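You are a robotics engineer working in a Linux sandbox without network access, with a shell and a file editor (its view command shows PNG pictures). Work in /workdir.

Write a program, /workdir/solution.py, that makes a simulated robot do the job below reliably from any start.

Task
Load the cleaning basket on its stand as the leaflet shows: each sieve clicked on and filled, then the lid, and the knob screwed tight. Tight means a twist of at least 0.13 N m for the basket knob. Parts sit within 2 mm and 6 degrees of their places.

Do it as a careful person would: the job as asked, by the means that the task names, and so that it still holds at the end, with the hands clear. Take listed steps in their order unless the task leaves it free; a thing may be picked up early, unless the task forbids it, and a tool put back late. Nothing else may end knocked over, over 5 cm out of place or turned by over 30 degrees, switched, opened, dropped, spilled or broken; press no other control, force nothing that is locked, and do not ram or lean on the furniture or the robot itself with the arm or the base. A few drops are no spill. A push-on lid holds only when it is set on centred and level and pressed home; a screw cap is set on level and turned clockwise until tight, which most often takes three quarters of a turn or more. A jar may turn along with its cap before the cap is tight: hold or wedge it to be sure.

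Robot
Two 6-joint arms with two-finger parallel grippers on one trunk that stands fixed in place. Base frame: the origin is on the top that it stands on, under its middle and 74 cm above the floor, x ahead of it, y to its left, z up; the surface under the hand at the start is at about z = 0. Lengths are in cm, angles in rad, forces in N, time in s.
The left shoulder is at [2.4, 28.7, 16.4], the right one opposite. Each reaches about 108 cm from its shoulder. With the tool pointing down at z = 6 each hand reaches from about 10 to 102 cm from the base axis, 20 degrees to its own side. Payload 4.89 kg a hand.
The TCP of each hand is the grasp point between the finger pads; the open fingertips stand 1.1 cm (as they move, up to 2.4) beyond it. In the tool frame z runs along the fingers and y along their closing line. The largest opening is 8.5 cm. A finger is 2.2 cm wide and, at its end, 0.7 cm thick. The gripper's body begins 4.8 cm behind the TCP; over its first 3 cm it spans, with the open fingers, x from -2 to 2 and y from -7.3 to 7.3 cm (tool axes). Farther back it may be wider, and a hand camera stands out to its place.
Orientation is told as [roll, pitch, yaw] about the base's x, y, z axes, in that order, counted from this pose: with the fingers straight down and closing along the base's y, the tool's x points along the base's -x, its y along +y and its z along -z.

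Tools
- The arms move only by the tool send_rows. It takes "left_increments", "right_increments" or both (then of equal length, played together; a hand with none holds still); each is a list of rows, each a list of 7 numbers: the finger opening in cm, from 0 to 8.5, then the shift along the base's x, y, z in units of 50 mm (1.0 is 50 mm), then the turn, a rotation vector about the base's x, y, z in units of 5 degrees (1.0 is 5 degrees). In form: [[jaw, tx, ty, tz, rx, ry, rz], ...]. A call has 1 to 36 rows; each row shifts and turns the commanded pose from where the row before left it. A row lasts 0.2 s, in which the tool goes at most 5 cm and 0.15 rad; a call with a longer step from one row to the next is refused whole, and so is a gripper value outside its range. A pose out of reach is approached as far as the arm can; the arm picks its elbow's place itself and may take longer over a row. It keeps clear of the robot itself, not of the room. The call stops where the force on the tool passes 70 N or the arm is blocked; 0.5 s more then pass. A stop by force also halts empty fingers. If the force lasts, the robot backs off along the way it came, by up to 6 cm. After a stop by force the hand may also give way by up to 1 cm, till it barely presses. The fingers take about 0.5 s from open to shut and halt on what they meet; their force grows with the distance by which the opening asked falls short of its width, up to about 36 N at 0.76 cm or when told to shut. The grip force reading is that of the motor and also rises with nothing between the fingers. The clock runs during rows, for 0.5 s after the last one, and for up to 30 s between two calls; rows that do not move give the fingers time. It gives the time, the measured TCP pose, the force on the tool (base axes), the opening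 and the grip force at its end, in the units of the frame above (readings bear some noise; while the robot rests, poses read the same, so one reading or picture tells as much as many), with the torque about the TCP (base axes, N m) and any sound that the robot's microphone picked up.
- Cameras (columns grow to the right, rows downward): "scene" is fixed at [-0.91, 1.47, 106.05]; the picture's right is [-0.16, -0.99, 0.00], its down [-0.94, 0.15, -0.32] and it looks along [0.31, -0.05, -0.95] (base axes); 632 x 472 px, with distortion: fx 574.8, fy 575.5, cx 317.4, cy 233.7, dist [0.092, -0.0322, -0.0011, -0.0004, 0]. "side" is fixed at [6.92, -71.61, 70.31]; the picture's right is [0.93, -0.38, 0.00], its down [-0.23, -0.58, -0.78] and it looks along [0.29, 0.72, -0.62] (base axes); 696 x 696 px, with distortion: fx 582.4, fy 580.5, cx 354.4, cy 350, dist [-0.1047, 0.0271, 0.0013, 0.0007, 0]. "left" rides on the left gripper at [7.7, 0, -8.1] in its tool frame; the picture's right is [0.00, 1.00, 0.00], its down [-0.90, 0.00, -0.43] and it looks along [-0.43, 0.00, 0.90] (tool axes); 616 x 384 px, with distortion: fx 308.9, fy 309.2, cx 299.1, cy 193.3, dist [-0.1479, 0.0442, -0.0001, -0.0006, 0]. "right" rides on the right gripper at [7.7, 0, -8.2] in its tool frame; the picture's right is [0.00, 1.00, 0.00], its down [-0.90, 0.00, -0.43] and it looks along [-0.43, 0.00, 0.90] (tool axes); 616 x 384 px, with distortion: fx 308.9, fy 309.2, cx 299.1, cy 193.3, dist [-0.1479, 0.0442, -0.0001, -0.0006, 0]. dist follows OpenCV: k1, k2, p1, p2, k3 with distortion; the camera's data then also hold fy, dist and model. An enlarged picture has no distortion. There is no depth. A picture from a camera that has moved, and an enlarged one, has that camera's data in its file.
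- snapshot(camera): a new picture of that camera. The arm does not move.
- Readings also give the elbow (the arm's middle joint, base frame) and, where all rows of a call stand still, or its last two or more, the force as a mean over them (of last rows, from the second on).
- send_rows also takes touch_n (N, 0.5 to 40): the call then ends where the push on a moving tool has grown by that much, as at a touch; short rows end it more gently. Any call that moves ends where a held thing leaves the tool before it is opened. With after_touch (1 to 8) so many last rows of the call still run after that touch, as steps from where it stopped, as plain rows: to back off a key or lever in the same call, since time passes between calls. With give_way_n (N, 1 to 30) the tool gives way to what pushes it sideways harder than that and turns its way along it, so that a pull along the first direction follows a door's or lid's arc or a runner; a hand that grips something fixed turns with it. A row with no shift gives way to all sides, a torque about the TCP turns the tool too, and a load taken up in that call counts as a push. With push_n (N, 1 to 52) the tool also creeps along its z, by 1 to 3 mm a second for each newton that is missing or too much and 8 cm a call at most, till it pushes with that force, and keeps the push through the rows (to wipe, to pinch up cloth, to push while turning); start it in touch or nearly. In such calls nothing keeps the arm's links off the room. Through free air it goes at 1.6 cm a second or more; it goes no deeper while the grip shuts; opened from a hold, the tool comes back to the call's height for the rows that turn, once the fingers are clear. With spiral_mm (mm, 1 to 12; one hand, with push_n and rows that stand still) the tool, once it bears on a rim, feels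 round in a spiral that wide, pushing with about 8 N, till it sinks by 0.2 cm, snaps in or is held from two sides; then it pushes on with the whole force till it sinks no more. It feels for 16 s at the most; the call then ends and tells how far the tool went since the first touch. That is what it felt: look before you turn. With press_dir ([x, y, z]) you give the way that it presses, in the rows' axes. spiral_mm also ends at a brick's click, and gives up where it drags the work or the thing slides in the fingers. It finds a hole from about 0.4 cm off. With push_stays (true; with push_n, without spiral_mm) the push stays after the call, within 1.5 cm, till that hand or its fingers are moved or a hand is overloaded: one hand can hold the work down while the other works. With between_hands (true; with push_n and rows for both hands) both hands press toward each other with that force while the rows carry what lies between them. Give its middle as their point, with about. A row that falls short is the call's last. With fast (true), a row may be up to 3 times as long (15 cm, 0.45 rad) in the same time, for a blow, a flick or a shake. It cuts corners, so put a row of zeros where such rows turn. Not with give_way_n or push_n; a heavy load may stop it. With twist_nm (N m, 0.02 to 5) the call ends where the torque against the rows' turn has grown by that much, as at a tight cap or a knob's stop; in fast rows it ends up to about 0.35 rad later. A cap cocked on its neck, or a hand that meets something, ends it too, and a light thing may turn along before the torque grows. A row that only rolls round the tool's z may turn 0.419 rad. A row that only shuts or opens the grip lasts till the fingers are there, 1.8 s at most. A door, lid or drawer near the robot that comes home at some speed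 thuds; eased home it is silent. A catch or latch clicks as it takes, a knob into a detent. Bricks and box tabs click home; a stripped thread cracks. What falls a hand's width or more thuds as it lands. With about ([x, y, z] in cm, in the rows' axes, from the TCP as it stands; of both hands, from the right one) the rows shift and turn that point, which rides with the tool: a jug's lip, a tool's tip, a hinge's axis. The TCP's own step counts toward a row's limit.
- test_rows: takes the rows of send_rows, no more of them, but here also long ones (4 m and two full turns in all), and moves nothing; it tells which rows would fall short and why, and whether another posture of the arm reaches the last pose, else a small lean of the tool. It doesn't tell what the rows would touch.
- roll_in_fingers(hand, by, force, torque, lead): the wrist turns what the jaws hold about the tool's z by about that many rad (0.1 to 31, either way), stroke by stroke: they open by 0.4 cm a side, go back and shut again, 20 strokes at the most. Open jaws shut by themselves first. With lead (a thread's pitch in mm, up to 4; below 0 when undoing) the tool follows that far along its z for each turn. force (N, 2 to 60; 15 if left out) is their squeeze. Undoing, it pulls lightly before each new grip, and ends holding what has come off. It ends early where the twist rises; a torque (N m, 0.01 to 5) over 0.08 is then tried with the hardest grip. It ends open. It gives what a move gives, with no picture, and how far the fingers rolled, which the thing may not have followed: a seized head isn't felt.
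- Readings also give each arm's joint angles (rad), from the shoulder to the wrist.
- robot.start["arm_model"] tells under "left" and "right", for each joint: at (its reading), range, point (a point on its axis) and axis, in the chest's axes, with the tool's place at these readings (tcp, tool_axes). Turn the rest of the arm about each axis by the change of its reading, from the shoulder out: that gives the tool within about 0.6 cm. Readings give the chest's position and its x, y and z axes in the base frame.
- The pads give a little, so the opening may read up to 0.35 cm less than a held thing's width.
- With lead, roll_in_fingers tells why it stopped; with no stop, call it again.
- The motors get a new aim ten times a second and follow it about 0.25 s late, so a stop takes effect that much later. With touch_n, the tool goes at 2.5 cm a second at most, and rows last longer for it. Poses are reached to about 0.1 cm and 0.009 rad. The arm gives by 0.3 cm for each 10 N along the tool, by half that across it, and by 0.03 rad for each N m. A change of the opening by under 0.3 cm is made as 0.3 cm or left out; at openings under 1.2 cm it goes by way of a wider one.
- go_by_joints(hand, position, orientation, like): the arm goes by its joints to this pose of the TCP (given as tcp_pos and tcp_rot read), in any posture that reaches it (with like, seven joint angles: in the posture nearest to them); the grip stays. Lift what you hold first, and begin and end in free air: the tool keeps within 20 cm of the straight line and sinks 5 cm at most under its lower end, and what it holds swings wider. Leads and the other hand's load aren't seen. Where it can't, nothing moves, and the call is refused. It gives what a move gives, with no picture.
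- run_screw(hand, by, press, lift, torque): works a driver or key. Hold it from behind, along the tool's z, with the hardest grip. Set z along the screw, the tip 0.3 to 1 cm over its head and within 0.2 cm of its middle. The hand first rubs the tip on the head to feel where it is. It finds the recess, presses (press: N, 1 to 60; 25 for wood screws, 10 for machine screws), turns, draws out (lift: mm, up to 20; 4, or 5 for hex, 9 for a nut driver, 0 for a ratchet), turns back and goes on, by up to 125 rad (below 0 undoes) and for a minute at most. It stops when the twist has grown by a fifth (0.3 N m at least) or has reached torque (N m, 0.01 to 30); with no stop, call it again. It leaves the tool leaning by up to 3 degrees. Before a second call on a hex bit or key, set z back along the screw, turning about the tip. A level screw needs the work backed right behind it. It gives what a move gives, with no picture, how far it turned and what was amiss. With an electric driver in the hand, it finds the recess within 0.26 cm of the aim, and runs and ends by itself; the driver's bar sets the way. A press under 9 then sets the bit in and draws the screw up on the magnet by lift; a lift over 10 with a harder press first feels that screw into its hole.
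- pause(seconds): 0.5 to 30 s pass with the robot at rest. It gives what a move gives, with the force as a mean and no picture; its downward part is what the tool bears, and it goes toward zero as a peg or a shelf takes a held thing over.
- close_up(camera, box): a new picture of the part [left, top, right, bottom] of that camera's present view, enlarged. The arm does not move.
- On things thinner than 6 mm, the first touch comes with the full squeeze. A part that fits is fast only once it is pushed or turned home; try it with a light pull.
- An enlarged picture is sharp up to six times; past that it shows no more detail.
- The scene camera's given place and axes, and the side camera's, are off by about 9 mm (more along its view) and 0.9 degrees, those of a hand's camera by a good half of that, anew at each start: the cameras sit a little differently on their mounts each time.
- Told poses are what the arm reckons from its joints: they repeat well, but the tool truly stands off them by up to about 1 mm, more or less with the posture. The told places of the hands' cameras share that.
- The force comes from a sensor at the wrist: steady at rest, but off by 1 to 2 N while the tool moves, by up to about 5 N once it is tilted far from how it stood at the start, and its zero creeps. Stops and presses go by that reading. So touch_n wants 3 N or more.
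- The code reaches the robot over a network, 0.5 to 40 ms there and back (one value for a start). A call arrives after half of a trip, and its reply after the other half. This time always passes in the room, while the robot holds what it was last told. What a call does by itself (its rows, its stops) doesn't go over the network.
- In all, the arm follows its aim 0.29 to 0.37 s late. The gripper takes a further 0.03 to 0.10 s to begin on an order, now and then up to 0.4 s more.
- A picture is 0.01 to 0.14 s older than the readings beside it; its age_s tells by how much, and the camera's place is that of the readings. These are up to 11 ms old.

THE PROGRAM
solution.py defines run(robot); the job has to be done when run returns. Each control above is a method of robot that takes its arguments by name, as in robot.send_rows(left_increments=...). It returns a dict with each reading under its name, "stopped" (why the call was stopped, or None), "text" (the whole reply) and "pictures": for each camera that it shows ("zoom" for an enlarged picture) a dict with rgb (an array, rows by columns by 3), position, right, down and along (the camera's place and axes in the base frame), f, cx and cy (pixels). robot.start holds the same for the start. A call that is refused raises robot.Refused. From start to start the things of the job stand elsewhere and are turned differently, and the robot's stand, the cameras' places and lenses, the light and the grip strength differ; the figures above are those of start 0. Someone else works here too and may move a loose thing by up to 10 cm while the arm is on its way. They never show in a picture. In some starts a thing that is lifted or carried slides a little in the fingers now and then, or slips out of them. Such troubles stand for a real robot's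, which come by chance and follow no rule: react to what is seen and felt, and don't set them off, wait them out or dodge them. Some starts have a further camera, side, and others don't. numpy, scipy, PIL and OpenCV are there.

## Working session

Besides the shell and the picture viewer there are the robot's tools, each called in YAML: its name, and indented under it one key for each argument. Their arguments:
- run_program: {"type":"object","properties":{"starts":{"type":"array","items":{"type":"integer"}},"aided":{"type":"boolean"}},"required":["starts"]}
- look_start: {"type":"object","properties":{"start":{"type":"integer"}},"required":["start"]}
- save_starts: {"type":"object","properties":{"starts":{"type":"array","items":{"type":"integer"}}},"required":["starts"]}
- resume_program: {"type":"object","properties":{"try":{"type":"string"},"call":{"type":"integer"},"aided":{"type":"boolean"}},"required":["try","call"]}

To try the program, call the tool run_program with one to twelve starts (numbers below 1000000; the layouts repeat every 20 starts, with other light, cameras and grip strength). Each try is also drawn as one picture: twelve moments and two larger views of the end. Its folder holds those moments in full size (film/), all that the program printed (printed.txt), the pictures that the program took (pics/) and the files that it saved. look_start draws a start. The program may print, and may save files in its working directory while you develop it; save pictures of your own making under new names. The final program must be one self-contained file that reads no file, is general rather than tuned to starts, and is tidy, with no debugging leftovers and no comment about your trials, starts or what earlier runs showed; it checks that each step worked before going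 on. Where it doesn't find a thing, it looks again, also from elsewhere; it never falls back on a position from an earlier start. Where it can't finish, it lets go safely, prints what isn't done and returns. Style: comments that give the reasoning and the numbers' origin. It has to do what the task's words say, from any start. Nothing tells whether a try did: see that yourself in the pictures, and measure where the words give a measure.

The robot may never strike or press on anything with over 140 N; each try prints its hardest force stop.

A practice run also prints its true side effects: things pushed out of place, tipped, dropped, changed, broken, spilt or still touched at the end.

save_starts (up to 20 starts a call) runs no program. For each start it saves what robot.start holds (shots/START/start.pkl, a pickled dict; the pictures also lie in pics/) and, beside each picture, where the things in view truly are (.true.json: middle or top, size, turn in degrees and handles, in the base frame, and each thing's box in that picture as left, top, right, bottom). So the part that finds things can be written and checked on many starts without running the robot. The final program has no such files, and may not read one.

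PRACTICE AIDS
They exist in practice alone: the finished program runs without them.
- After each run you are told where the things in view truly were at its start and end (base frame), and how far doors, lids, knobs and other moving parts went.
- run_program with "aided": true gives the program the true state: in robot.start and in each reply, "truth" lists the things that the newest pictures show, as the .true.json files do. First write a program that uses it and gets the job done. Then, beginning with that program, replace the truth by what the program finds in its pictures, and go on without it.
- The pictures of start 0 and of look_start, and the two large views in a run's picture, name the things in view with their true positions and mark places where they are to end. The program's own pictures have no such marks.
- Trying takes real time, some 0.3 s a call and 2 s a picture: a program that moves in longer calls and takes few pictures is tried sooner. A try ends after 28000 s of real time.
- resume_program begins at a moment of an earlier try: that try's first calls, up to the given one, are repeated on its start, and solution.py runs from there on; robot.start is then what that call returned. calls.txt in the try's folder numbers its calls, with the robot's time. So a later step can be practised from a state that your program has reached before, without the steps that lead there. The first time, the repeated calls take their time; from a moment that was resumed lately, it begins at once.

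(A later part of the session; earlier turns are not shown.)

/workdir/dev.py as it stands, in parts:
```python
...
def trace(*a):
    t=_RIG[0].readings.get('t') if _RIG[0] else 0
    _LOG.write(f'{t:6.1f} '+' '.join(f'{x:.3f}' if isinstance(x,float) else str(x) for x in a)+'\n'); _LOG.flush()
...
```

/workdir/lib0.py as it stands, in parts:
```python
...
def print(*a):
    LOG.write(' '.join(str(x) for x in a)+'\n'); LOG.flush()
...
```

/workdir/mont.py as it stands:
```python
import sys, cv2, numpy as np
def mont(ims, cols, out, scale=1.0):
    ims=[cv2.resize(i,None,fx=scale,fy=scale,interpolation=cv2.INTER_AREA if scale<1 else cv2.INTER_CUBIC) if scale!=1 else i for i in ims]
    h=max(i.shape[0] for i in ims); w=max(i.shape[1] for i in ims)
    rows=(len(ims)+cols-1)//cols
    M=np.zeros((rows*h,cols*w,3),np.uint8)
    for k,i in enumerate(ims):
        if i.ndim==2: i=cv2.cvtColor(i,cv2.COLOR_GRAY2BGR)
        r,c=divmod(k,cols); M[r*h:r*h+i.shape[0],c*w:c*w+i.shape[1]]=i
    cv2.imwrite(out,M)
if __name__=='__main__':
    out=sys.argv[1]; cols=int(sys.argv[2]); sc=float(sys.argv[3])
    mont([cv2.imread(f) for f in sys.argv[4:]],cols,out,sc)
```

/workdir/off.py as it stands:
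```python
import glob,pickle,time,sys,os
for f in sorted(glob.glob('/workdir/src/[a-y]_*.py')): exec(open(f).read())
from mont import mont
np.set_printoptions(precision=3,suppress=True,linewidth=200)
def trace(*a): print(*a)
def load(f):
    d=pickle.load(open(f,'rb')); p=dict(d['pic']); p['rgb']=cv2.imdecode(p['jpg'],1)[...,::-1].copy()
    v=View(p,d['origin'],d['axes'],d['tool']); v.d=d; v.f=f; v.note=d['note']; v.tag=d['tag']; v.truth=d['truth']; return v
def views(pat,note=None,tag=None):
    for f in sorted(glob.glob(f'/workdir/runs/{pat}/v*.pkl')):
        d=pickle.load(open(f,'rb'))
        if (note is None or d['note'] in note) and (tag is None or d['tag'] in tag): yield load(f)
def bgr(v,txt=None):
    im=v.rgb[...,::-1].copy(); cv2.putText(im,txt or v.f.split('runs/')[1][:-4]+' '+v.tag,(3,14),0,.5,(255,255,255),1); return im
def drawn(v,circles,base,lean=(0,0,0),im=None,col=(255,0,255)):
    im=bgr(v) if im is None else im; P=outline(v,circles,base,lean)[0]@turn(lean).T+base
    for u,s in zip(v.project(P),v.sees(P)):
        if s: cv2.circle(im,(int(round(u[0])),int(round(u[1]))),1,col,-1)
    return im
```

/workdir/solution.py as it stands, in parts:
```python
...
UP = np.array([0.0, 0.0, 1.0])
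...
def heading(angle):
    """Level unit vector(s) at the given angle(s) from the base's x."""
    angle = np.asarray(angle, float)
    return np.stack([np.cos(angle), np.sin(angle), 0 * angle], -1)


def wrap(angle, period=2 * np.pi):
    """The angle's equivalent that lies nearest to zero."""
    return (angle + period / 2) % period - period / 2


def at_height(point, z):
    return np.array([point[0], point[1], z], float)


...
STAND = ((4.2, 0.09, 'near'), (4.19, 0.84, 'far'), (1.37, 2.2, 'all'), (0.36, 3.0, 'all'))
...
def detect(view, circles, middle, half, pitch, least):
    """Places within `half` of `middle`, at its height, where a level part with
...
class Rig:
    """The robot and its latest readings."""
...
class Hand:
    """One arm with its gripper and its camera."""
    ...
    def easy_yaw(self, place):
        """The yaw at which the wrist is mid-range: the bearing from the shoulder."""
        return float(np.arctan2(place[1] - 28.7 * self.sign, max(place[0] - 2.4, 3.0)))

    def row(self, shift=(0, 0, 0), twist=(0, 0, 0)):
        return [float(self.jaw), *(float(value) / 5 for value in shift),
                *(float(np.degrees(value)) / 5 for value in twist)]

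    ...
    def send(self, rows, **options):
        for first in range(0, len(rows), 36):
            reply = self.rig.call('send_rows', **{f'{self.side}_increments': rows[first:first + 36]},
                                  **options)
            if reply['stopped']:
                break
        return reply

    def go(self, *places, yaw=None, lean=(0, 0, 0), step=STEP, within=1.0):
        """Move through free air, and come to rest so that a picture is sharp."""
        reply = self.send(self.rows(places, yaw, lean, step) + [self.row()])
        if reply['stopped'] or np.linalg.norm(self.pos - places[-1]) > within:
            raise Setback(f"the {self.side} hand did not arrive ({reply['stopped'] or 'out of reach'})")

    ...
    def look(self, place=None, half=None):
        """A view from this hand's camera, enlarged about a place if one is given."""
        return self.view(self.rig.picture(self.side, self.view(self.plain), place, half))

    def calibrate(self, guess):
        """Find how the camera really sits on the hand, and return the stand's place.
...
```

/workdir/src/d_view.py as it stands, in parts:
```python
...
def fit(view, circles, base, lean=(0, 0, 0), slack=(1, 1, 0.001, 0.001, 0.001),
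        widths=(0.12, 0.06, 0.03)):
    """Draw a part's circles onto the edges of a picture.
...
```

View /workdir/v/a.png

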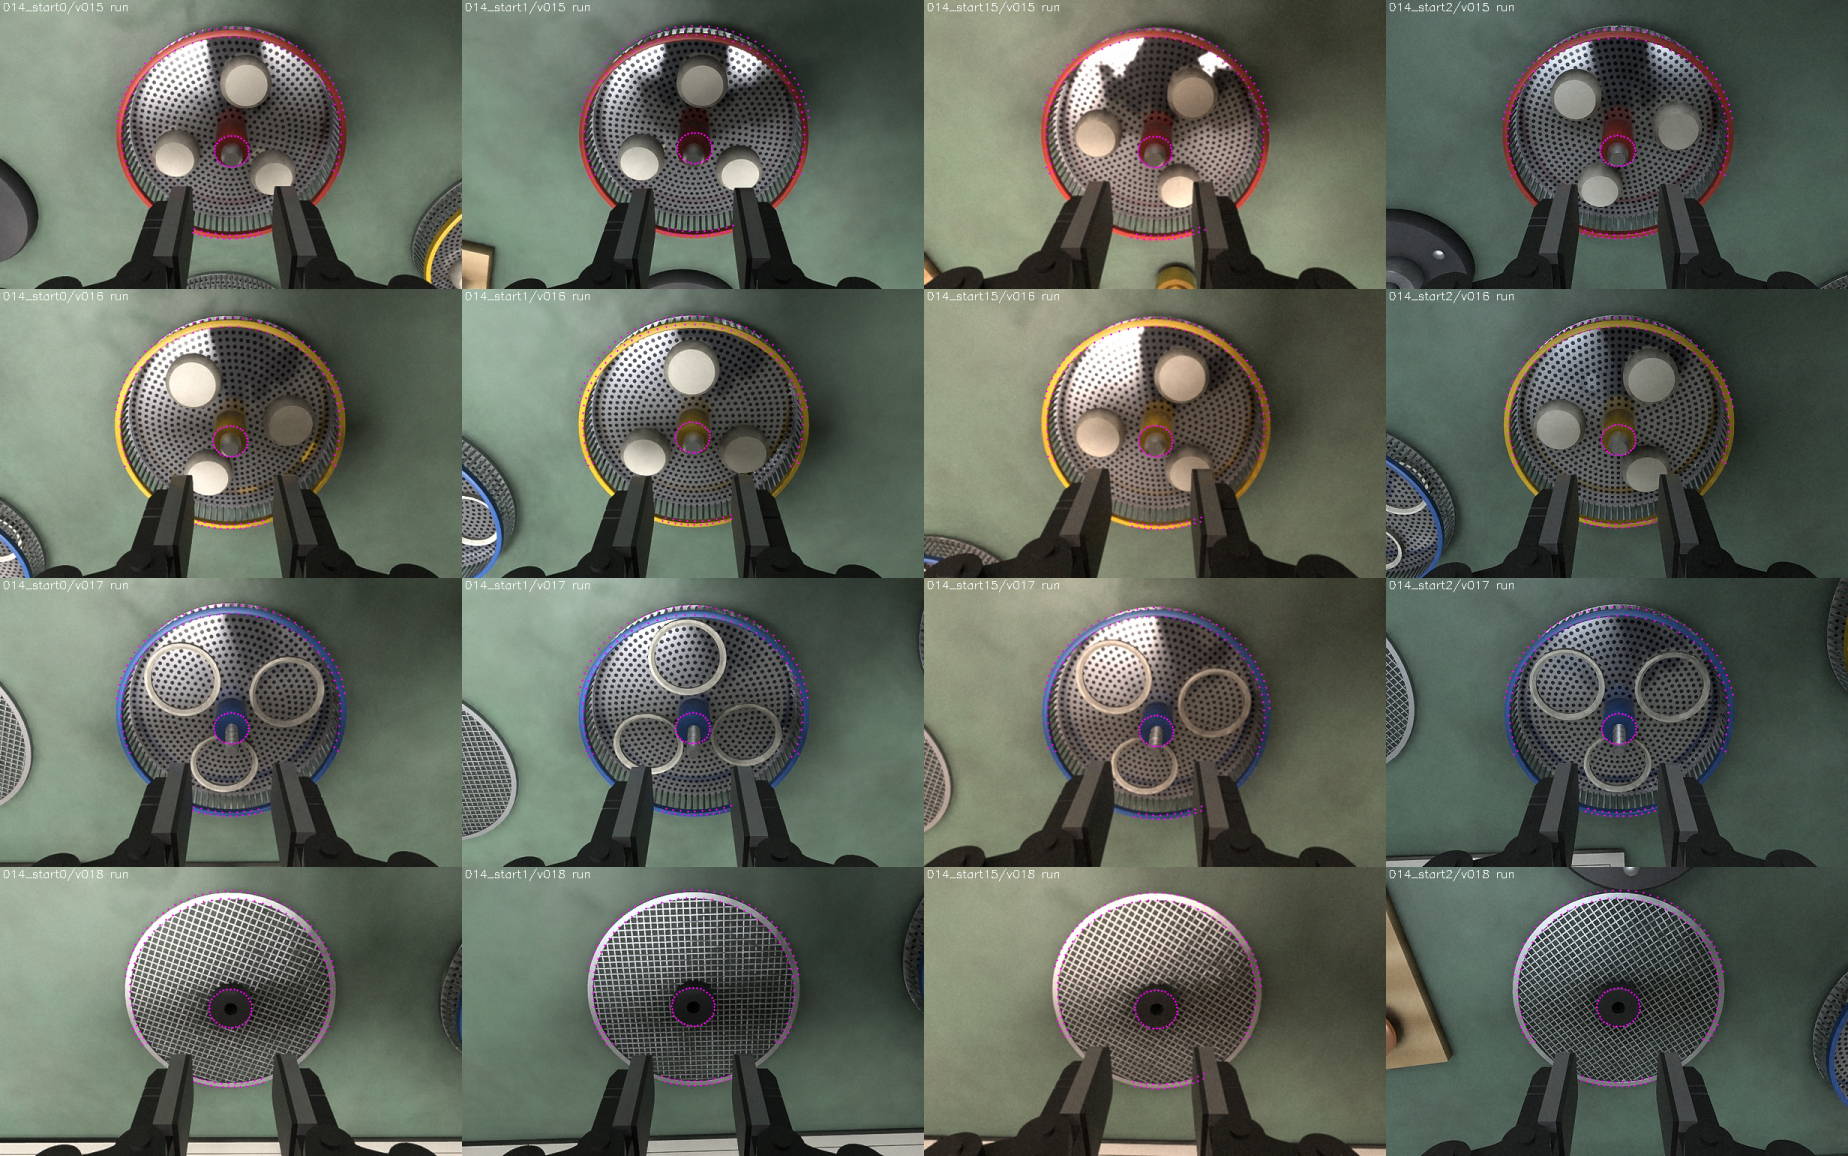

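View /workdir/v/b.png

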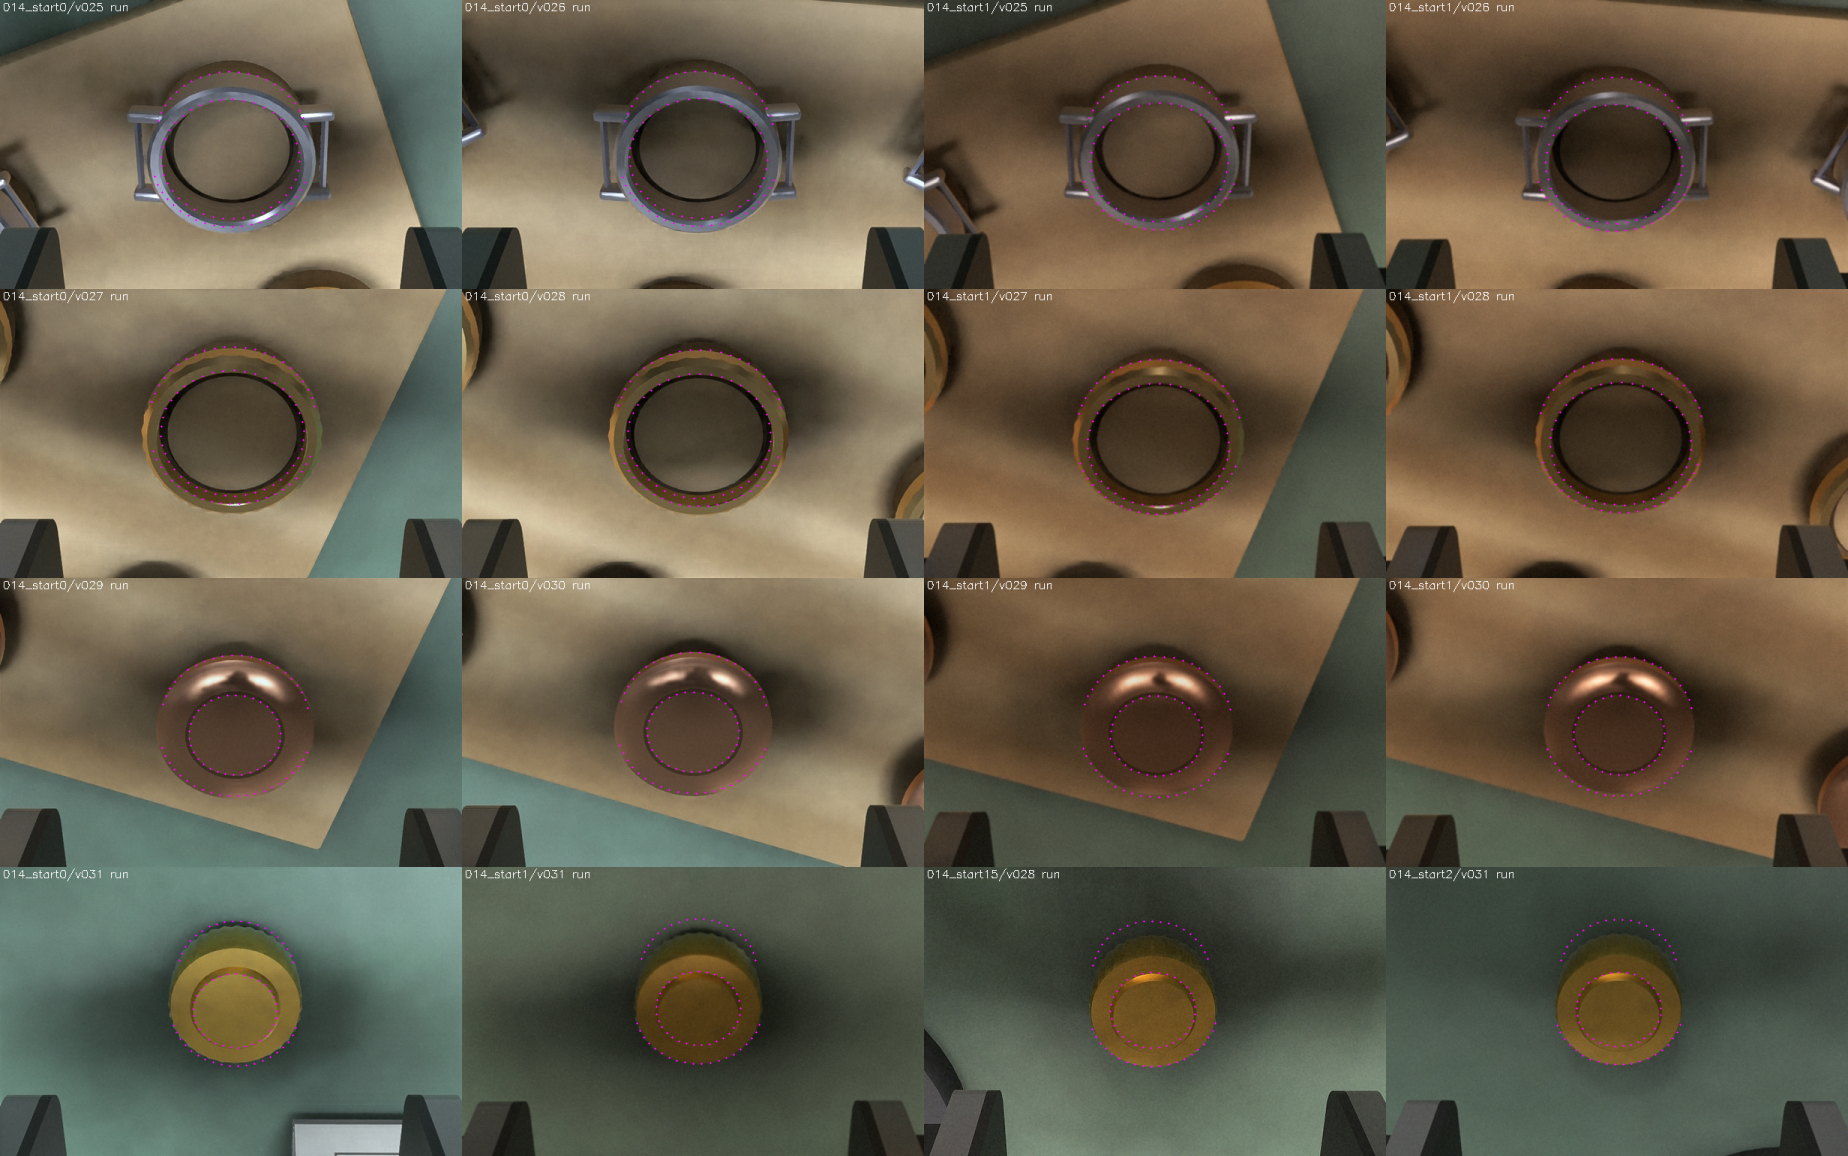

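```bash
cd /workdir && cat > collect2.py <<'EOF'
def run(robot):
    rig=Rig(robot); L,R=Hand(rig,'left'),Hand(rig,'right'); _RIG[0]=rig; T={}; t0=time.time()
    def learn():
        for t in rig.readings.get('truth') or []:
            if 'centre' in t: T[t['name'],round(t['centre'][0]/3),round(t['centre'][1]/3)]=t
    learn(); S=[]
    for h in(L,R):
        h.go(np.array([20,20.*h.sign,36]),yaw=0); trace.note='survey'; v=h.look(); learn()
        S+=detect(v,STAND,np.array([30.,0,0]),25,0.18,0.2)[:1]
    s=max(S,key=lambda a:a[0])[1]
    def things(n): return [t for k,t in T.items() if n in k[0]]
    R.go(np.array([30,-38,28.]))
    for h,names in((L,(('red',3.95,2.8),('yellow',3.95,2.8),('blue',3.95,2.8),('gauze',2.95,3.2))),(R,(('steel',4.0,4.8),('bezel',3.95,4.3),('copper',4.0,4.2),('knob',2.8,3.8)))):
        trace.note='cal'; s=h.calibrate(s); trace('stand',s)
        for n,z,w in (('stand',5,4),)+names:
            P=s if n=='stand' else at_height(things(n)[0]['centre'],0); trace.note=n; h.jaw=w; big=h is L or n=='stand'
            y0=h.easy_yaw(P)
            if n=='steel': y0+=wrap(np.radians(things(n)[0]['yaw'])-y0,np.pi)
            h.go(at_height(h.pos,12),at_height(P,12))
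            for y in(y0-np.pi/2,y0+np.pi/2):
                try:
                    h.go(P+UP*(14 if big else 9)+heading(y)*(0 if big else 5.5)*1+heading(y)*(2 if big else 0),yaw=y); h.look(P+1.5*UP,6.5 if big else 2.5)
                    h.go(P+UP*8,yaw=y); h.look(P+1.5*UP,6.5 if big else 2.5)
                    if n!='gauze' or 1: h.go(P+UP*z,step=1.5); h.look(P+1.5*UP,6.5 if big else 2.5)
                    h.go(P+UP*10)
                except Setback as e: trace(e); h.send([h.row(UP*3)]*2)
        h.go(h.pos+8*UP,np.array([30,38*h.sign,28.]),yaw=0)
    trace('real',time.time()-t0)
EOF
cat src/[a-e]_*.py dev.py collect2.py > solution.py
```

```text
(no output)
```

run_program:
  starts: [0,9,3]
  aided: true

```text
start 0: the program ran to its end; ended at 250 s after 181 calls; force stops 0; side effects: none; picture: runs/015_start0/film.png
truly, at the start (base frame, cm): empty steel case middle [22.8, -15.6, 2.0], turned -130.0 degrees; empty steel case middle [20.7, -21.5, 2.0], turned -105.0 degrees; empty steel case middle [18.6, -27.3, 2.0], turned -80.0 degrees; gold bezel middle [28.1, -17.5, 1.8], turned -130.0 degrees; gold bezel middle [26.0, -23.4, 1.8], turned -105.0 degrees; gold bezel middle [23.9, -29.2, 1.8], turned -80.0 degrees; copper case cover middle [33.3, -19.4, 1.8], turned -130.0 degrees; copper case cover middle [31.3, -25.2, 1.8], turned -105.0 degrees; copper case cover middle [29.2, -31.1, 1.8], turned -80.0 degrees; gauze lid middle [43.0, -1.5, 0.6], turned -111.0 degrees; red rimmed sieve middle [25.9, 15.9, 1.6], turned 77.0 degrees; yellow rimmed sieve middle [32.9, 33.2, 1.6], turned 126.0 degrees; blue rimmed sieve middle [41.7, 15.3, 2.2], turned -97.0 degrees; basket knob middle [49.4, -22.4, 0.9], turned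 55.0 degrees; winding key middle [38.9, -41.2, 2.3], turned -90.0 degrees; ratchet wheel middle [38.9, -47.8, 1.2], turned -90.0 degrees
truly, at the end (base frame, cm): empty steel case middle [22.8, -15.6, 2.0], turned -130.0 degrees; empty steel case middle [20.7, -21.5, 2.0], turned -105.0 degrees; empty steel case middle [18.6, -27.3, 2.0], turned -80.0 degrees; gold bezel middle [28.1, -17.5, 1.8], turned -130.0 degrees; gold bezel middle [26.0, -23.4, 1.8], turned -105.0 degrees; gold bezel middle [23.9, -29.2, 1.8], turned -80.0 degrees; copper case cover middle [33.3, -19.4, 1.8], turned -130.0 degrees; copper case cover middle [31.3, -25.2, 1.8], turned -105.0 degrees; copper case cover middle [29.2, -31.1, 1.8], turned -80.0 degrees; gauze lid middle [43.0, -1.5, 0.6], turned -111.0 degrees; red rimmed sieve middle [25.9, 15.9, 1.6], turned 77.0 degrees; yellow rimmed sieve middle [32.9, 33.2, 1.6], turned 126.0 degrees; blue rimmed sieve middle [41.7, 15.3, 2.2], turned -97.0 degrees; basket knob middle [49.4, -22.4, 0.9], turned 55.0 degrees; pallet anchor middle [32.5, -40.8, 2.7], turned -90.0 degrees; large clock wheel middle [26.1, -41.2, 2.7], turned -90.0 degrees

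start 9: the program crashed; ended at 74 s after 53 calls; force stops 0; side effects: none; picture: runs/015_start9/film.png
truly, at the start (base frame, cm): empty steel case middle [25.6, -30.0, 2.0], turned -79.0 degrees; empty steel case middle [28.9, -35.3, 2.0], turned -54.0 degrees; empty steel case middle [32.1, -40.6, 2.0], turned -29.0 degrees; gold bezel middle [30.4, -27.1, 1.8], turned -79.0 degrees; gold bezel middle [33.6, -32.4, 1.8], turned -54.0 degrees; gold bezel middle [36.9, -37.7, 1.8], turned -29.0 degrees; copper case cover middle [35.2, -24.2, 1.8], turned -79.0 degrees; copper case cover middle [38.4, -29.5, 1.8], turned -54.0 degrees; copper case cover middle [41.7, -34.7, 1.8], turned -29.0 degrees; gauze lid middle [37.7, -9.4, 0.6], turned -133.0 degrees; red rimmed sieve middle [18.9, 7.8, 1.6], turned -115.0 degrees; yellow rimmed sieve middle [17.7, 26.4, 1.6], turned 159.0 degrees; blue rimmed sieve middle [39.0, 9.7, 2.2], turned -88.0 degrees; basket knob middle [20.6, -5.3, 0.9], turned 12.0 degrees; basket leaflet middle [57.0, -13.2, 13.3], turned -90.0 degrees; winding key middle [33.9, -51.2, 2.3], turned -90.0 degrees
truly, at the end (base frame, cm): empty steel case middle [25.6, -30.0, 2.0], turned -79.0 degrees; empty steel case middle [28.9, -35.3, 2.0], turned -54.0 degrees; empty steel case middle [32.1, -40.6, 2.0], turned -29.0 degrees; gold bezel middle [30.4, -27.1, 1.8], turned -79.0 degrees; gold bezel middle [33.6, -32.4, 1.8], turned -54.0 degrees; gold bezel middle [36.9, -37.7, 1.8], turned -29.0 degrees; copper case cover middle [35.2, -24.2, 1.8], turned -79.0 degrees; copper case cover middle [38.4, -29.5, 1.8], turned -54.0 degrees; copper case cover middle [41.7, -34.7, 1.8], turned -29.0 degrees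; gauze lid middle [37.7, -9.4, 0.6], turned -133.0 degrees; red rimmed sieve middle [18.9, 7.8, 1.6], turned -115.0 degrees; yellow rimmed sieve middle [17.7, 26.4, 1.6], turned 159.0 degrees; blue rimmed sieve middle [39.0, 9.7, 2.2], turned -88.0 degrees; basket knob middle [20.6, -5.3, 0.9], turned 12.0 degrees; case parts board middle [33.6, -32.4, 0.9], turned -59.0 degrees; pallet anchor middle [27.5, -50.7, 2.7], turned -90.0 degrees
Traceback (most recent call last):
  File "solution.py", line 464, in run
    h.go(at_height(h.pos,12),at_height(P,12))
    ~~~~^^^^^^^^^^^^^^^^^^^^^^^^^^^^^^^^^^^^^
  File "solution.py", line 374, in go
    raise Setback(f"the {self.side} hand did not arrive ({reply['stopped'] or 'out of reach'})")
<run_path>.Setback: the left hand did not arrive (out of reach)

start 3: the program crashed; ended at 73 s after 53 calls; force stops 0; side effects: none; picture: runs/015_start3/film.png
truly, at the start (base frame, cm): empty steel case middle [21.7, -19.8, 2.0], turned -101.0 degrees; empty steel case middle [22.6, -25.9, 2.0], turned -76.0 degrees; empty steel case middle [23.5, -32.0, 2.0], turned -51.0 degrees; gold bezel middle [27.2, -18.9, 1.8], turned -101.0 degrees; gold bezel middle [28.2, -25.1, 1.8], turned -76.0 degrees; gold bezel middle [29.1, -31.2, 1.8], turned -51.0 degrees; copper case cover middle [32.8, -18.1, 1.8], turned -101.0 degrees; copper case cover middle [33.7, -24.2, 1.8], turned -76.0 degrees; copper case cover middle [34.6, -30.4, 1.8], turned -51.0 degrees; gauze lid middle [37.5, -4.4, 0.6], turned -90.0 degrees; red rimmed sieve middle [21.8, 7.5, 1.6], turned -95.0 degrees; yellow rimmed sieve middle [9.1, 22.7, 1.6], turned 178.0 degrees; blue rimmed sieve middle [38.7, 10.4, 2.2], turned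 -171.0 degrees; basket knob middle [17.0, -3.2, 0.9], turned -150.0 degrees; basket leaflet middle [58.5, -2.1, 13.3], turned -90.0 degrees; winding key middle [33.9, -46.2, 2.3], turned -90.0 degrees
truly, at the end (base frame, cm): empty steel case middle [21.7, -19.8, 2.0], turned -101.0 degrees; empty steel case middle [22.6, -25.9, 2.0], turned -76.0 degrees; empty steel case middle [23.5, -32.0, 2.0], turned -51.0 degrees; gold bezel middle [27.2, -18.9, 1.8], turned -101.0 degrees; gold bezel middle [28.2, -25.1, 1.8], turned -76.0 degrees; gold bezel middle [29.1, -31.2, 1.8], turned -51.0 degrees; copper case cover middle [32.8, -18.1, 1.8], turned -101.0 degrees; copper case cover middle [33.7, -24.2, 1.8], turned -76.0 degrees; copper case cover middle [34.6, -30.4, 1.8], turned -51.0 degrees; gauze lid middle [37.5, -4.4, 0.6], turned -90.0 degrees; red rimmed sieve middle [21.8, 7.5, 1.6], turned -95.0 degrees; yellow rimmed sieve middle [9.1, 22.7, 1.6], turned 178.0 degrees; blue rimmed sieve middle [38.7, 10.4, 2.2], turned -171.0 degrees; basket knob middle [17.0, -3.2, 0.9], turned -150.0 degrees; pallet anchor middle [27.5, -45.7, 2.7], turned -90.0 degrees; winding key middle [33.9, -46.2, 2.3], turned -90.0 degrees
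Traceback (most recent call last):
  File "solution.py", line 464, in run
    h.go(at_height(h.pos,12),at_height(P,12))
    ~~~~^^^^^^^^^^^^^^^^^^^^^^^^^^^^^^^^^^^^^
  File "solution.py", line 374, in go
    raise Setback(f"the {self.side} hand did not arrive ({reply['stopped'] or 'out of reach'})")
<run_path>.Setback: the left hand did not arrive (out of reach)
```

```bash
cd /workdir; grep -v -E "^ *[0-9.]+    (\.|view)" runs/015_*/log.txt | cut -c1-200; grep -h "\['" runs/015_*/log.txt | cut -c1-250 | head
```

```text
runs/015_start0/log.txt:  22.4 calibrated left [-0.092 -0.213 -0.102  0.007 -0.01  -0.001 30.466 -0.018] [0.007 0.012 0.029]
runs/015_start0/log.txt:  22.4 stand [30.466 -0.018  0.   ]
runs/015_start0/log.txt: 144.8 calibrated right [-0.097  0.068  0.397  0.008  0.     0.001 30.499 -0.003] [0.161 0.349 0.121]
runs/015_start0/log.txt: 144.8 stand [30.499 -0.003  0.   ]
runs/015_start0/log.txt: 249.9 real 312.793
runs/015_start3/log.txt:  22.6 calibrated left [-0.098 -0.011  0.013 -0.005  0.013  0.005 25.515 -5.006] [0.017 0.012 0.061]
runs/015_start3/log.txt:  22.6 stand [25.515 -5.006  0.   ]
runs/015_start3/log.txt:  67.2 the left hand did not arrive (out of reach)
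runs/015_start3/log.txt:  70.3 the left hand did not arrive (out of reach)
runs/015_start9/log.txt:  23.5 calibrated left [ 0.098 -0.048 -0.297 -0.002 -0.004  0.    25.499 -9.996] [0.01  0.013 0.053]
runs/015_start9/log.txt:  23.5 stand [25.499 -9.996  0.   ]
runs/015_start9/log.txt:  68.8 the left hand did not arrive (out of reach)
runs/015_start9/log.txt:  71.6 the left hand did not arrive (out of reach)
```

```bash
cd /workdir && tail -12 runs/015_start3/log.txt | cut -c1-330; tail -7 runs/015_start9/log.txt | cut -c1-330;  grep -B14 "calibrated right" runs/015_start0/log.txt | cut -c1-200; python3 - <<'EOF'
from off import *
ims=[]
for v in list(views('015_start0',tag=['calibrate']))[6:]:
    d=detect(v,STAND,np.array([30.5,0,0]),2.0,.1,.25); b,l,m=fit(v,STAND,d[0][1],slack=(1,1,1,.02,.02),widths=(.2,.1,.05,.03)); print(d[0],b,l,m)
    ims.append(drawn(v,STAND,b,l))
mont(ims,3,'v/a.png',1)
EOF
```

```text
  60.1    view 19 run
  61.6    . l 4  [21.86, 7.47, 3.94] [0.002, 0.002, 0.744] F [0.0, -0.1, 0.5] Tz 0.030 w 2.810 0.000 
  61.6    view 20 run
  62.9    . l 3  [21.81, 7.53, 10.0] [-0.005, -0.009, 0.743] F [0.0, -0.1, -0.2] Tz 0.000 w 2.810 0.200 
  64.7    . l 7  [9.57, 22.0, 12.02] [-0.002, 0.003, 0.743] F [0.2, -0.3, -0.1] Tz -0.010 w 2.810 0.000 ["left hand out of reach, approached as far as the arm can: row 6 (row 6: the arm would meet the robot's body; short by 0.9 cm and 0.0 rad)"]
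  67.2    . l 23  [8.98, 21.73, 12.69] [0.002, 0.001, -0.339] F [0.4, -0.3, -0.3] Tz -0.010 w 2.810 0.000 ["left hand out of reach, approached as far as the arm can: row 9 (row 9: the arm would meet the robot's body; short by 0.1 cm and 0.14 rad)"]
  67.2 the left hand did not arrive (out of reach)
  68.2    . l 2  [8.98, 21.71, 18.72] [0.0, 0.0, -0.337] F [-0.1, 0.1, -0.3] Tz 0.000 w 2.810 0.000 
  70.3    . l 10  [9.99, 23.49, 15.36] [0.004, -0.002, 0.504] F [-0.1, -0.1, 0.5] Tz 0.020 w 2.810 0.000 ["left hand out of reach, approached as far as the arm can: row 7 (row 7: the arm would meet the robot's body; short by 0.3 cm and 0.07 rad)"]
  70.3 the left hand did not arrive (out of reach)
  71.3    . l 2  [9.96, 23.49, 21.34] [0.002, -0.004, 0.504] F [0.0, -0.2, 0.0] Tz -0.010 w 2.810 0.000 
  72.6    . l 12  [10.0, 23.5, 15.38] [0.004, -0.002, 0.502] F [-0.3, -0.2, 0.6] Tz 0.030 w 2.810 0.000 ["left hand out of reach, approached as far as the arm can: row 3 (row 3: the arm would meet the robot's body; short by 3.1 cm and 0.0 rad)"]
  68.8    . l 19  [17.64, 26.17, 12.11] [0.0, -0.003, 0.449] F [-0.1, 1.6, -1.1] Tz 0.000 w 2.810 0.000 ["left hand out of reach, approached as far as the arm can: row 3 (row 3: the arm would meet the robot's body; short by 0.2 cm and 0.14 rad)"]
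  68.8 the left hand did not arrive (out of reach)
  69.9    . l 2  [17.65, 26.19, 18.13] [-0.002, -0.003, 0.449] F [1.0, 0.3, 0.1] Tz -0.020 w 2.810 0.100 
  71.6    . l 8  [17.87, 27.4, 15.96] [0.001, 0.0, 0.969] F [0.1, 1.3, 0.0] Tz -0.010 w 2.810 0.100 ["left hand out of reach, approached as far as the arm can: row 5 (row 5: the arm would meet the robot's body; short by 0.7 cm and 0.14 rad)"]
  71.6 the left hand did not arrive (out of reach)
  72.7    . l 2  [17.88, 27.41, 21.91] [0.0, -0.002, 0.969] F [0.1, 1.5, -0.5] Tz -0.020 w 2.810 0.000 
  73.8    . l 11  [17.86, 27.38, 15.93] [0.003, 0.0, 0.969] F [0.3, 1.7, 0.3] Tz 0.010 w 2.810 0.100 ["left hand out of reach, approached as far as the arm can: row 2 (row 2: the arm would meet the robot's body; short by 0.5 cm and 0.0 rad)"]
 126.1    . l 3  [42.95, -1.55, 10.04] [-0.002, 0.0, 0.934] F [0.0, 0.1, -0.5] Tz 0.000 w 3.160 0.100 
 129.3    . l 13  [29.94, 37.91, 28.0] [0.004, 0.004, 0.001] F [-0.3, -0.8, -0.5] Tz 0.000 w 3.160 0.000 
 132.0    . r 10  [30.4, -0.01, 19.93] [0.0, 0.003, 0.0] F [0.3, 0.1, 0.1] Tz 0.010 w 8.520 0.000 
 132.0    view 39 calibrate
 133.6    . r 4  [33.2, 7.02, 14.0] [-0.002, -0.004, 0.0] F [0.3, 0.0, -0.2] Tz 0.010 w 8.520 0.100 
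 133.6    view 40 calibrate
 136.4    . r 10  [30.2, 0.0, 8.99] [0.001, -0.002, 1.203] F [0.5, 0.4, 0.4] Tz 0.020 w 8.520 0.000 
 136.4    view 41 calibrate
 139.2    . r 10  [30.21, 0.0, 8.96] [0.0, -0.002, -0.002] F [0.6, 0.9, -0.3] Tz 0.020 w 8.520 0.000 
 139.2    view 42 calibrate
 142.0    . r 10  [30.22, -0.0, 8.96] [0.003, 0.002, -1.206] F [0.7, 0.7, 0.3] Tz 0.020 w 8.520 0.100 
 142.0    view 43 calibrate
 144.8    . r 10  [33.27, -6.98, 14.02] [-0.002, 0.002, 0.003] F [0.2, 0.4, -0.2] Tz -0.020 w 8.520 0.000 
 144.8    view 44 calibrate
 144.8 calibrated right [-0.097  0.068  0.397  0.008  0.     0.001 30.499 -0.003] [0.161 0.349 0.121]
(0.809060256412566, array([30.2,  0. ,  0. ])) [30.172  0.004  0.265] [-0.001 -0.013  0.   ] 0.9408102530020255
(0.8083707190109586, array([30.1, -0.4,  0. ])) [30.062 -0.294  0.373] [-0.003 -0.004  0.   ] 0.8252200091326678
(0.5988562405226904, array([30.6, -0.2,  0. ])) [30.52  -0.235  0.343] [ 0.004 -0.001  0.   ] 0.6012863724320023
(0.6020709807681961, array([30.4, -0.1,  0. ])) [30.274 -0.077  0.375] [ 0.001 -0.005  0.   ] 0.6391803882740162
(0.5989811739110114, array([30.4,  0. ,  0. ])) [30.377  0.146  0.325] [-0.003 -0.003  0.   ] 0.6081536752206308
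(0.8422714345149053, array([30.2,  0.4,  0. ])) [30.119  0.283  0.312] [ 0.009 -0.005  0.   ] 0.8372290717230902
```

View /workdir/v/a.png

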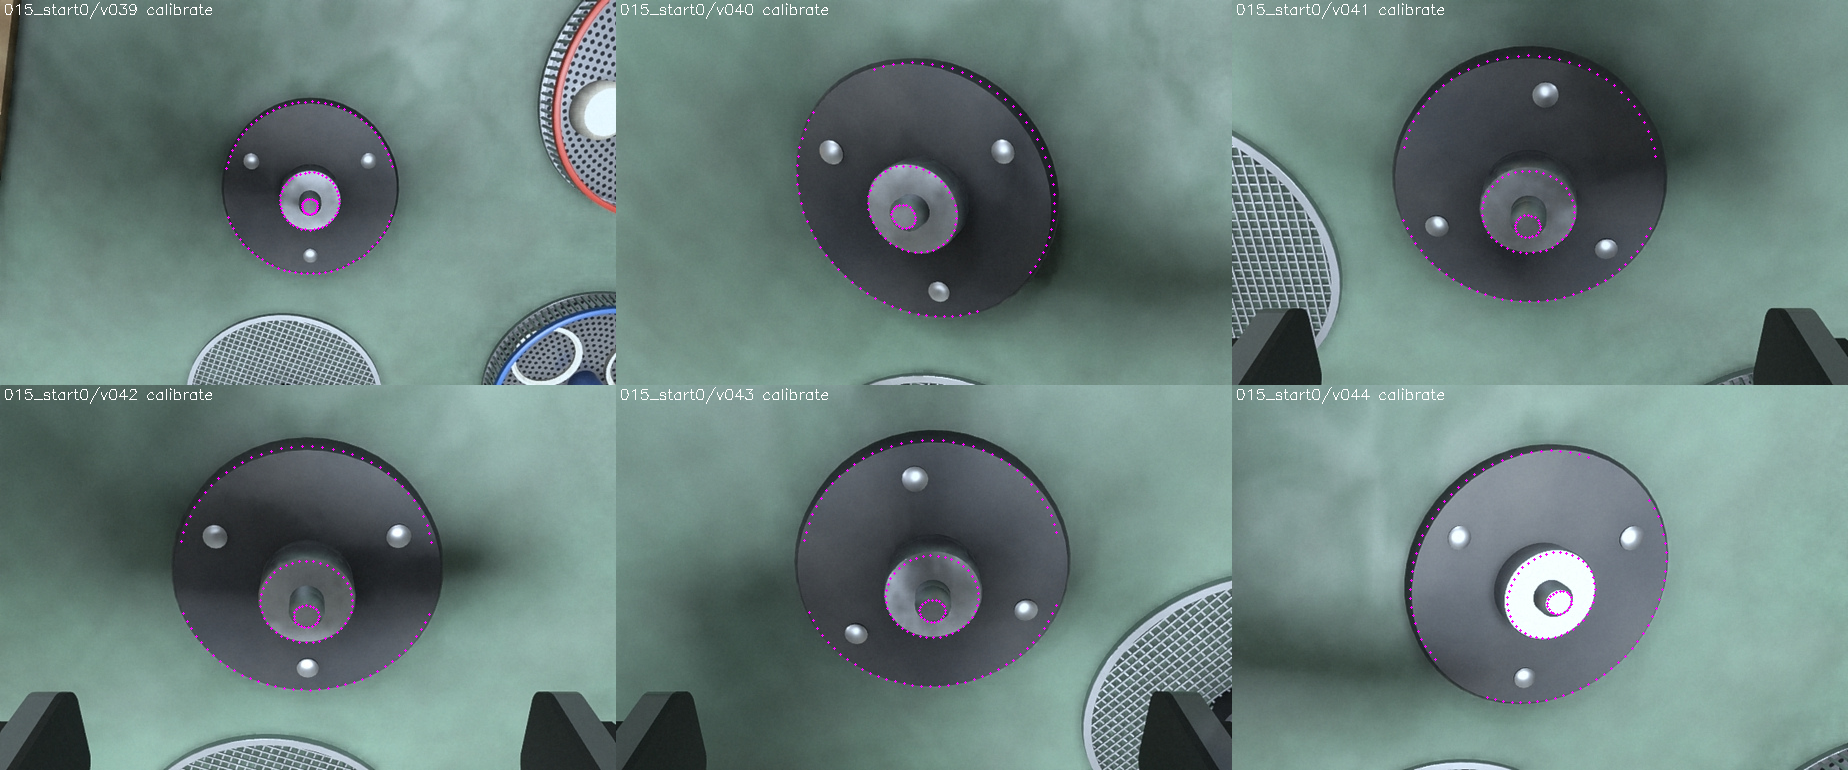

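```bash
cd /workdir && python3 - <<'EOF'
from off import *
ims=[]
V=list(views('015_start0',tag=['calibrate']))
for v in (V[3],V[9]):
    d=detect(v,STAND,np.array([30.5,0,0]),2.0,.1,.25); b,l,m=fit(v,STAND,d[0][1],slack=(1,1,1,.02,.02),widths=(.2,.1,.05,.03)); print(d[0],b,l,m,v.focal,v.centre,v.origin,v.d['pic']['position'],v.axes,v.d['pic']['right'],v.d['pic']['along'])
    ims.append(drawn(v,STAND,b,l)[20:340,140:480])
mont(ims,2,'v/a.png',2.4)
EOF
```

```text
(0.8451490231877308, array([30.2,  0. ,  0. ])) [30.252 -0.01  -0.158] [-0.006  0.005  0.   ] 0.8982666580765336 [556. 556.] [310.8 193.9] [22.478 -0.062 17.148] [22.49 -0.05 17.19] [[-0.001  1.     0.002]
 [ 0.903  0.     0.431]
 [ 0.431  0.002 -0.903]] [-0.002  1.     0.002] [ 0.429  0.002 -0.903]
(0.6020709807681961, array([30.4, -0.1,  0. ])) [30.274 -0.077  0.375] [ 0.001 -0.005  0.   ] 0.6391803882740162 [555.8 555.8] [307.9 190.1] [22.34  -0.027 17.13 ] [22.35 -0.05 17.15] [[ 0.003  1.     0.002]
 [ 0.901 -0.004  0.433]
 [ 0.433  0.    -0.901]] [0.002 1.    0.001] [ 0.434  0.    -0.901]
```

View /workdir/v/a.png

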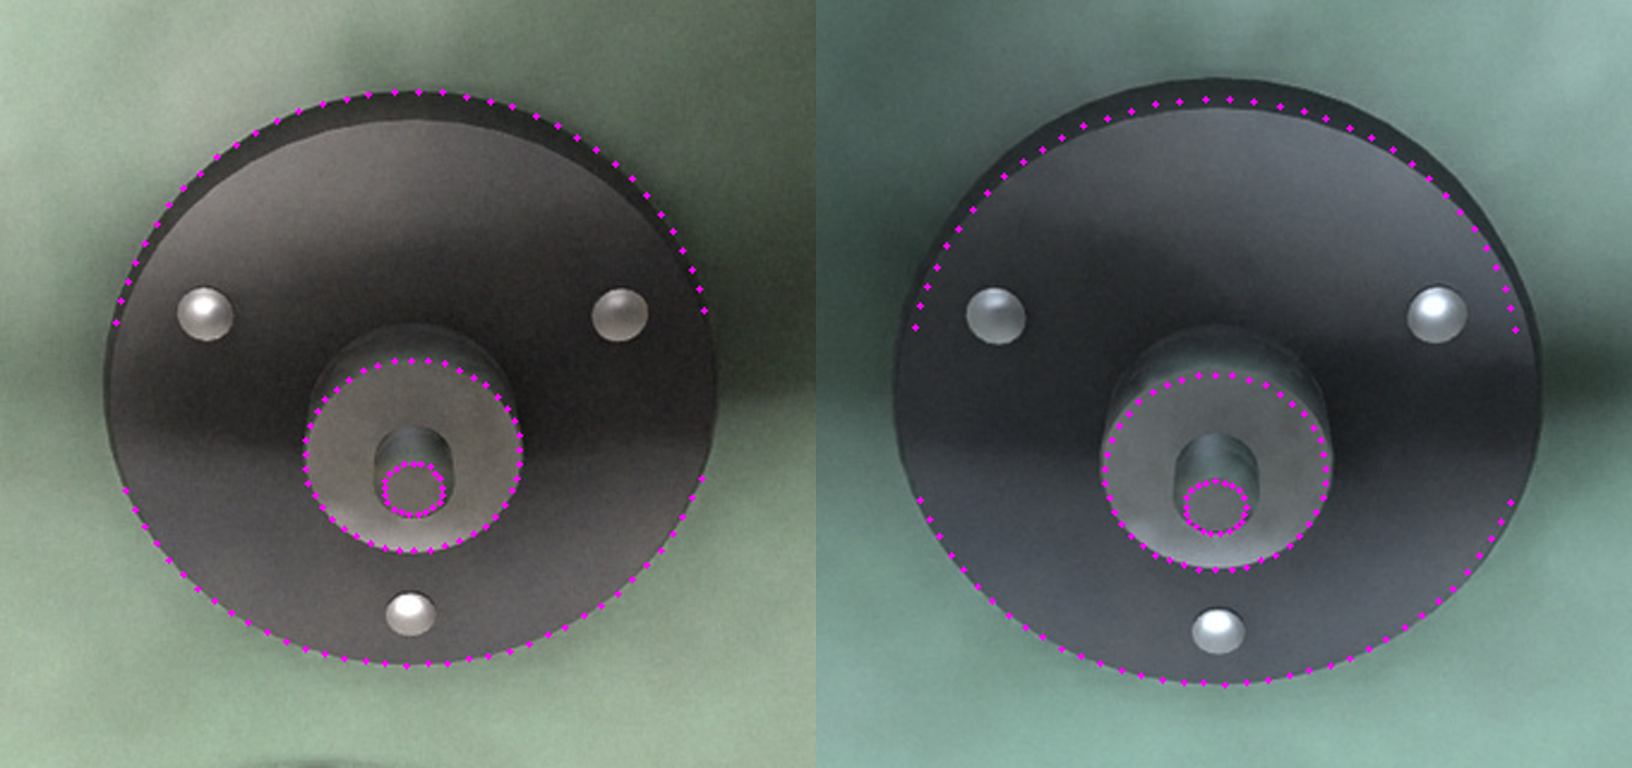

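```bash
cd /workdir && cat > collect3.py <<'EOF'
def run(robot):
    rig=Rig(robot); L,R=Hand(rig,'left'),Hand(rig,'right'); _RIG[0]=rig; t0=time.time(); shown=0
    for h in(L,R):
        h.go(np.array([28,20.*h.sign,20]),yaw=0)
    for h,PP,z in((L,[(9.1,22.7),(17.7,26.4),(13,26),(7,25),(14,32),(18,38),(10,10),(14,0)],3.95),(R,[(7.4,-17.5),(7,-21),(12.3,-15.3),(15.8,-24),(17.7,-30),(19.7,-35.8),(12,-26),(14,0)],2.7)):
        h.jaw=3; 
        for P in PP:
            o=''
            for y in np.arange(-3,3.01,.3):
                P=at_height(P,0); y0=h.easy_yaw(P)
                if abs(y-y0)>2.9: o+=' '; continue
                rows=[h.row(twist=(0,0,(y-h.yaw)/2))]*2+[h.row(P+10*UP-h.pos),h.row(UP*(z-10))]
                r=robot.test_rows(**{h.side+'_increments':rows})
                t=r['text']; o+='.' if 'short' in t and 'row 4' in t and 'row 3' not in t else 'x' if 'would' in t and 'short by' in t else '#'
                if shown<60 and shown%6==0: trace({k:v for k,v in r.items()})
                shown+=1
            trace(h.side,P[:2],'|'+o+'|',round(y0,2))
    trace('real',time.time()-t0)
EOF
cat src/[a-e]_*.py dev.py collect3.py > solution.py
```

```text
(no output)
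```

run_program:
  starts: [3]
  aided: true

```text
start 3: the program ran to its end; ended at 9 s after 288 calls; force stops 0; side effects: none; picture: runs/016_start3/film.png
truly, at the start (base frame, cm): empty steel case middle [21.7, -19.8, 2.0], turned -101.0 degrees; empty steel case middle [22.6, -25.9, 2.0], turned -76.0 degrees; empty steel case middle [23.5, -32.0, 2.0], turned -51.0 degrees; gold bezel middle [27.2, -18.9, 1.8], turned -101.0 degrees; gold bezel middle [28.2, -25.1, 1.8], turned -76.0 degrees; gold bezel middle [29.1, -31.2, 1.8], turned -51.0 degrees; copper case cover middle [32.8, -18.1, 1.8], turned -101.0 degrees; copper case cover middle [33.7, -24.2, 1.8], turned -76.0 degrees; copper case cover middle [34.6, -30.4, 1.8], turned -51.0 degrees; gauze lid middle [37.5, -4.4, 0.6], turned -90.0 degrees; red rimmed sieve middle [21.8, 7.5, 1.6], turned -95.0 degrees; yellow rimmed sieve middle [9.1, 22.7, 1.6], turned 178.0 degrees; blue rimmed sieve middle [38.7, 10.4, 2.2], turned -171.0 degrees; basket knob middle [17.0, -3.2, 0.9], turned -150.0 degrees; basket leaflet middle [58.5, -2.1, 13.3], turned -90.0 degrees; winding key middle [33.9, -46.2, 2.3], turned -90.0 degrees
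truly, at the end (base frame, cm): empty steel case middle [21.7, -19.8, 2.0], turned -101.0 degrees; empty steel case middle [22.6, -25.9, 2.0], turned -76.0 degrees; empty steel case middle [23.5, -32.0, 2.0], turned -51.0 degrees; gold bezel middle [27.2, -18.9, 1.8], turned -101.0 degrees; gold bezel middle [28.2, -25.1, 1.8], turned -76.0 degrees; gold bezel middle [29.1, -31.2, 1.8], turned -51.0 degrees; copper case cover middle [32.8, -18.1, 1.8], turned -101.0 degrees; copper case cover middle [33.7, -24.2, 1.8], turned -76.0 degrees; copper case cover middle [34.6, -30.4, 1.8], turned -51.0 degrees; gauze lid middle [37.5, -4.4, 0.6], turned -90.0 degrees; red rimmed sieve middle [21.8, 7.5, 1.6], turned -95.0 degrees; yellow rimmed sieve middle [9.1, 22.7, 1.6], turned 178.0 degrees; blue rimmed sieve middle [38.7, 10.4, 2.2], turned -171.0 degrees; basket knob middle [17.0, -3.2, 0.9], turned -150.0 degrees; case parts board middle [28.2, -25.1, 0.9], turned -81.0 degrees; pallet anchor middle [27.5, -45.7, 2.7], turned -90.0 degrees
```

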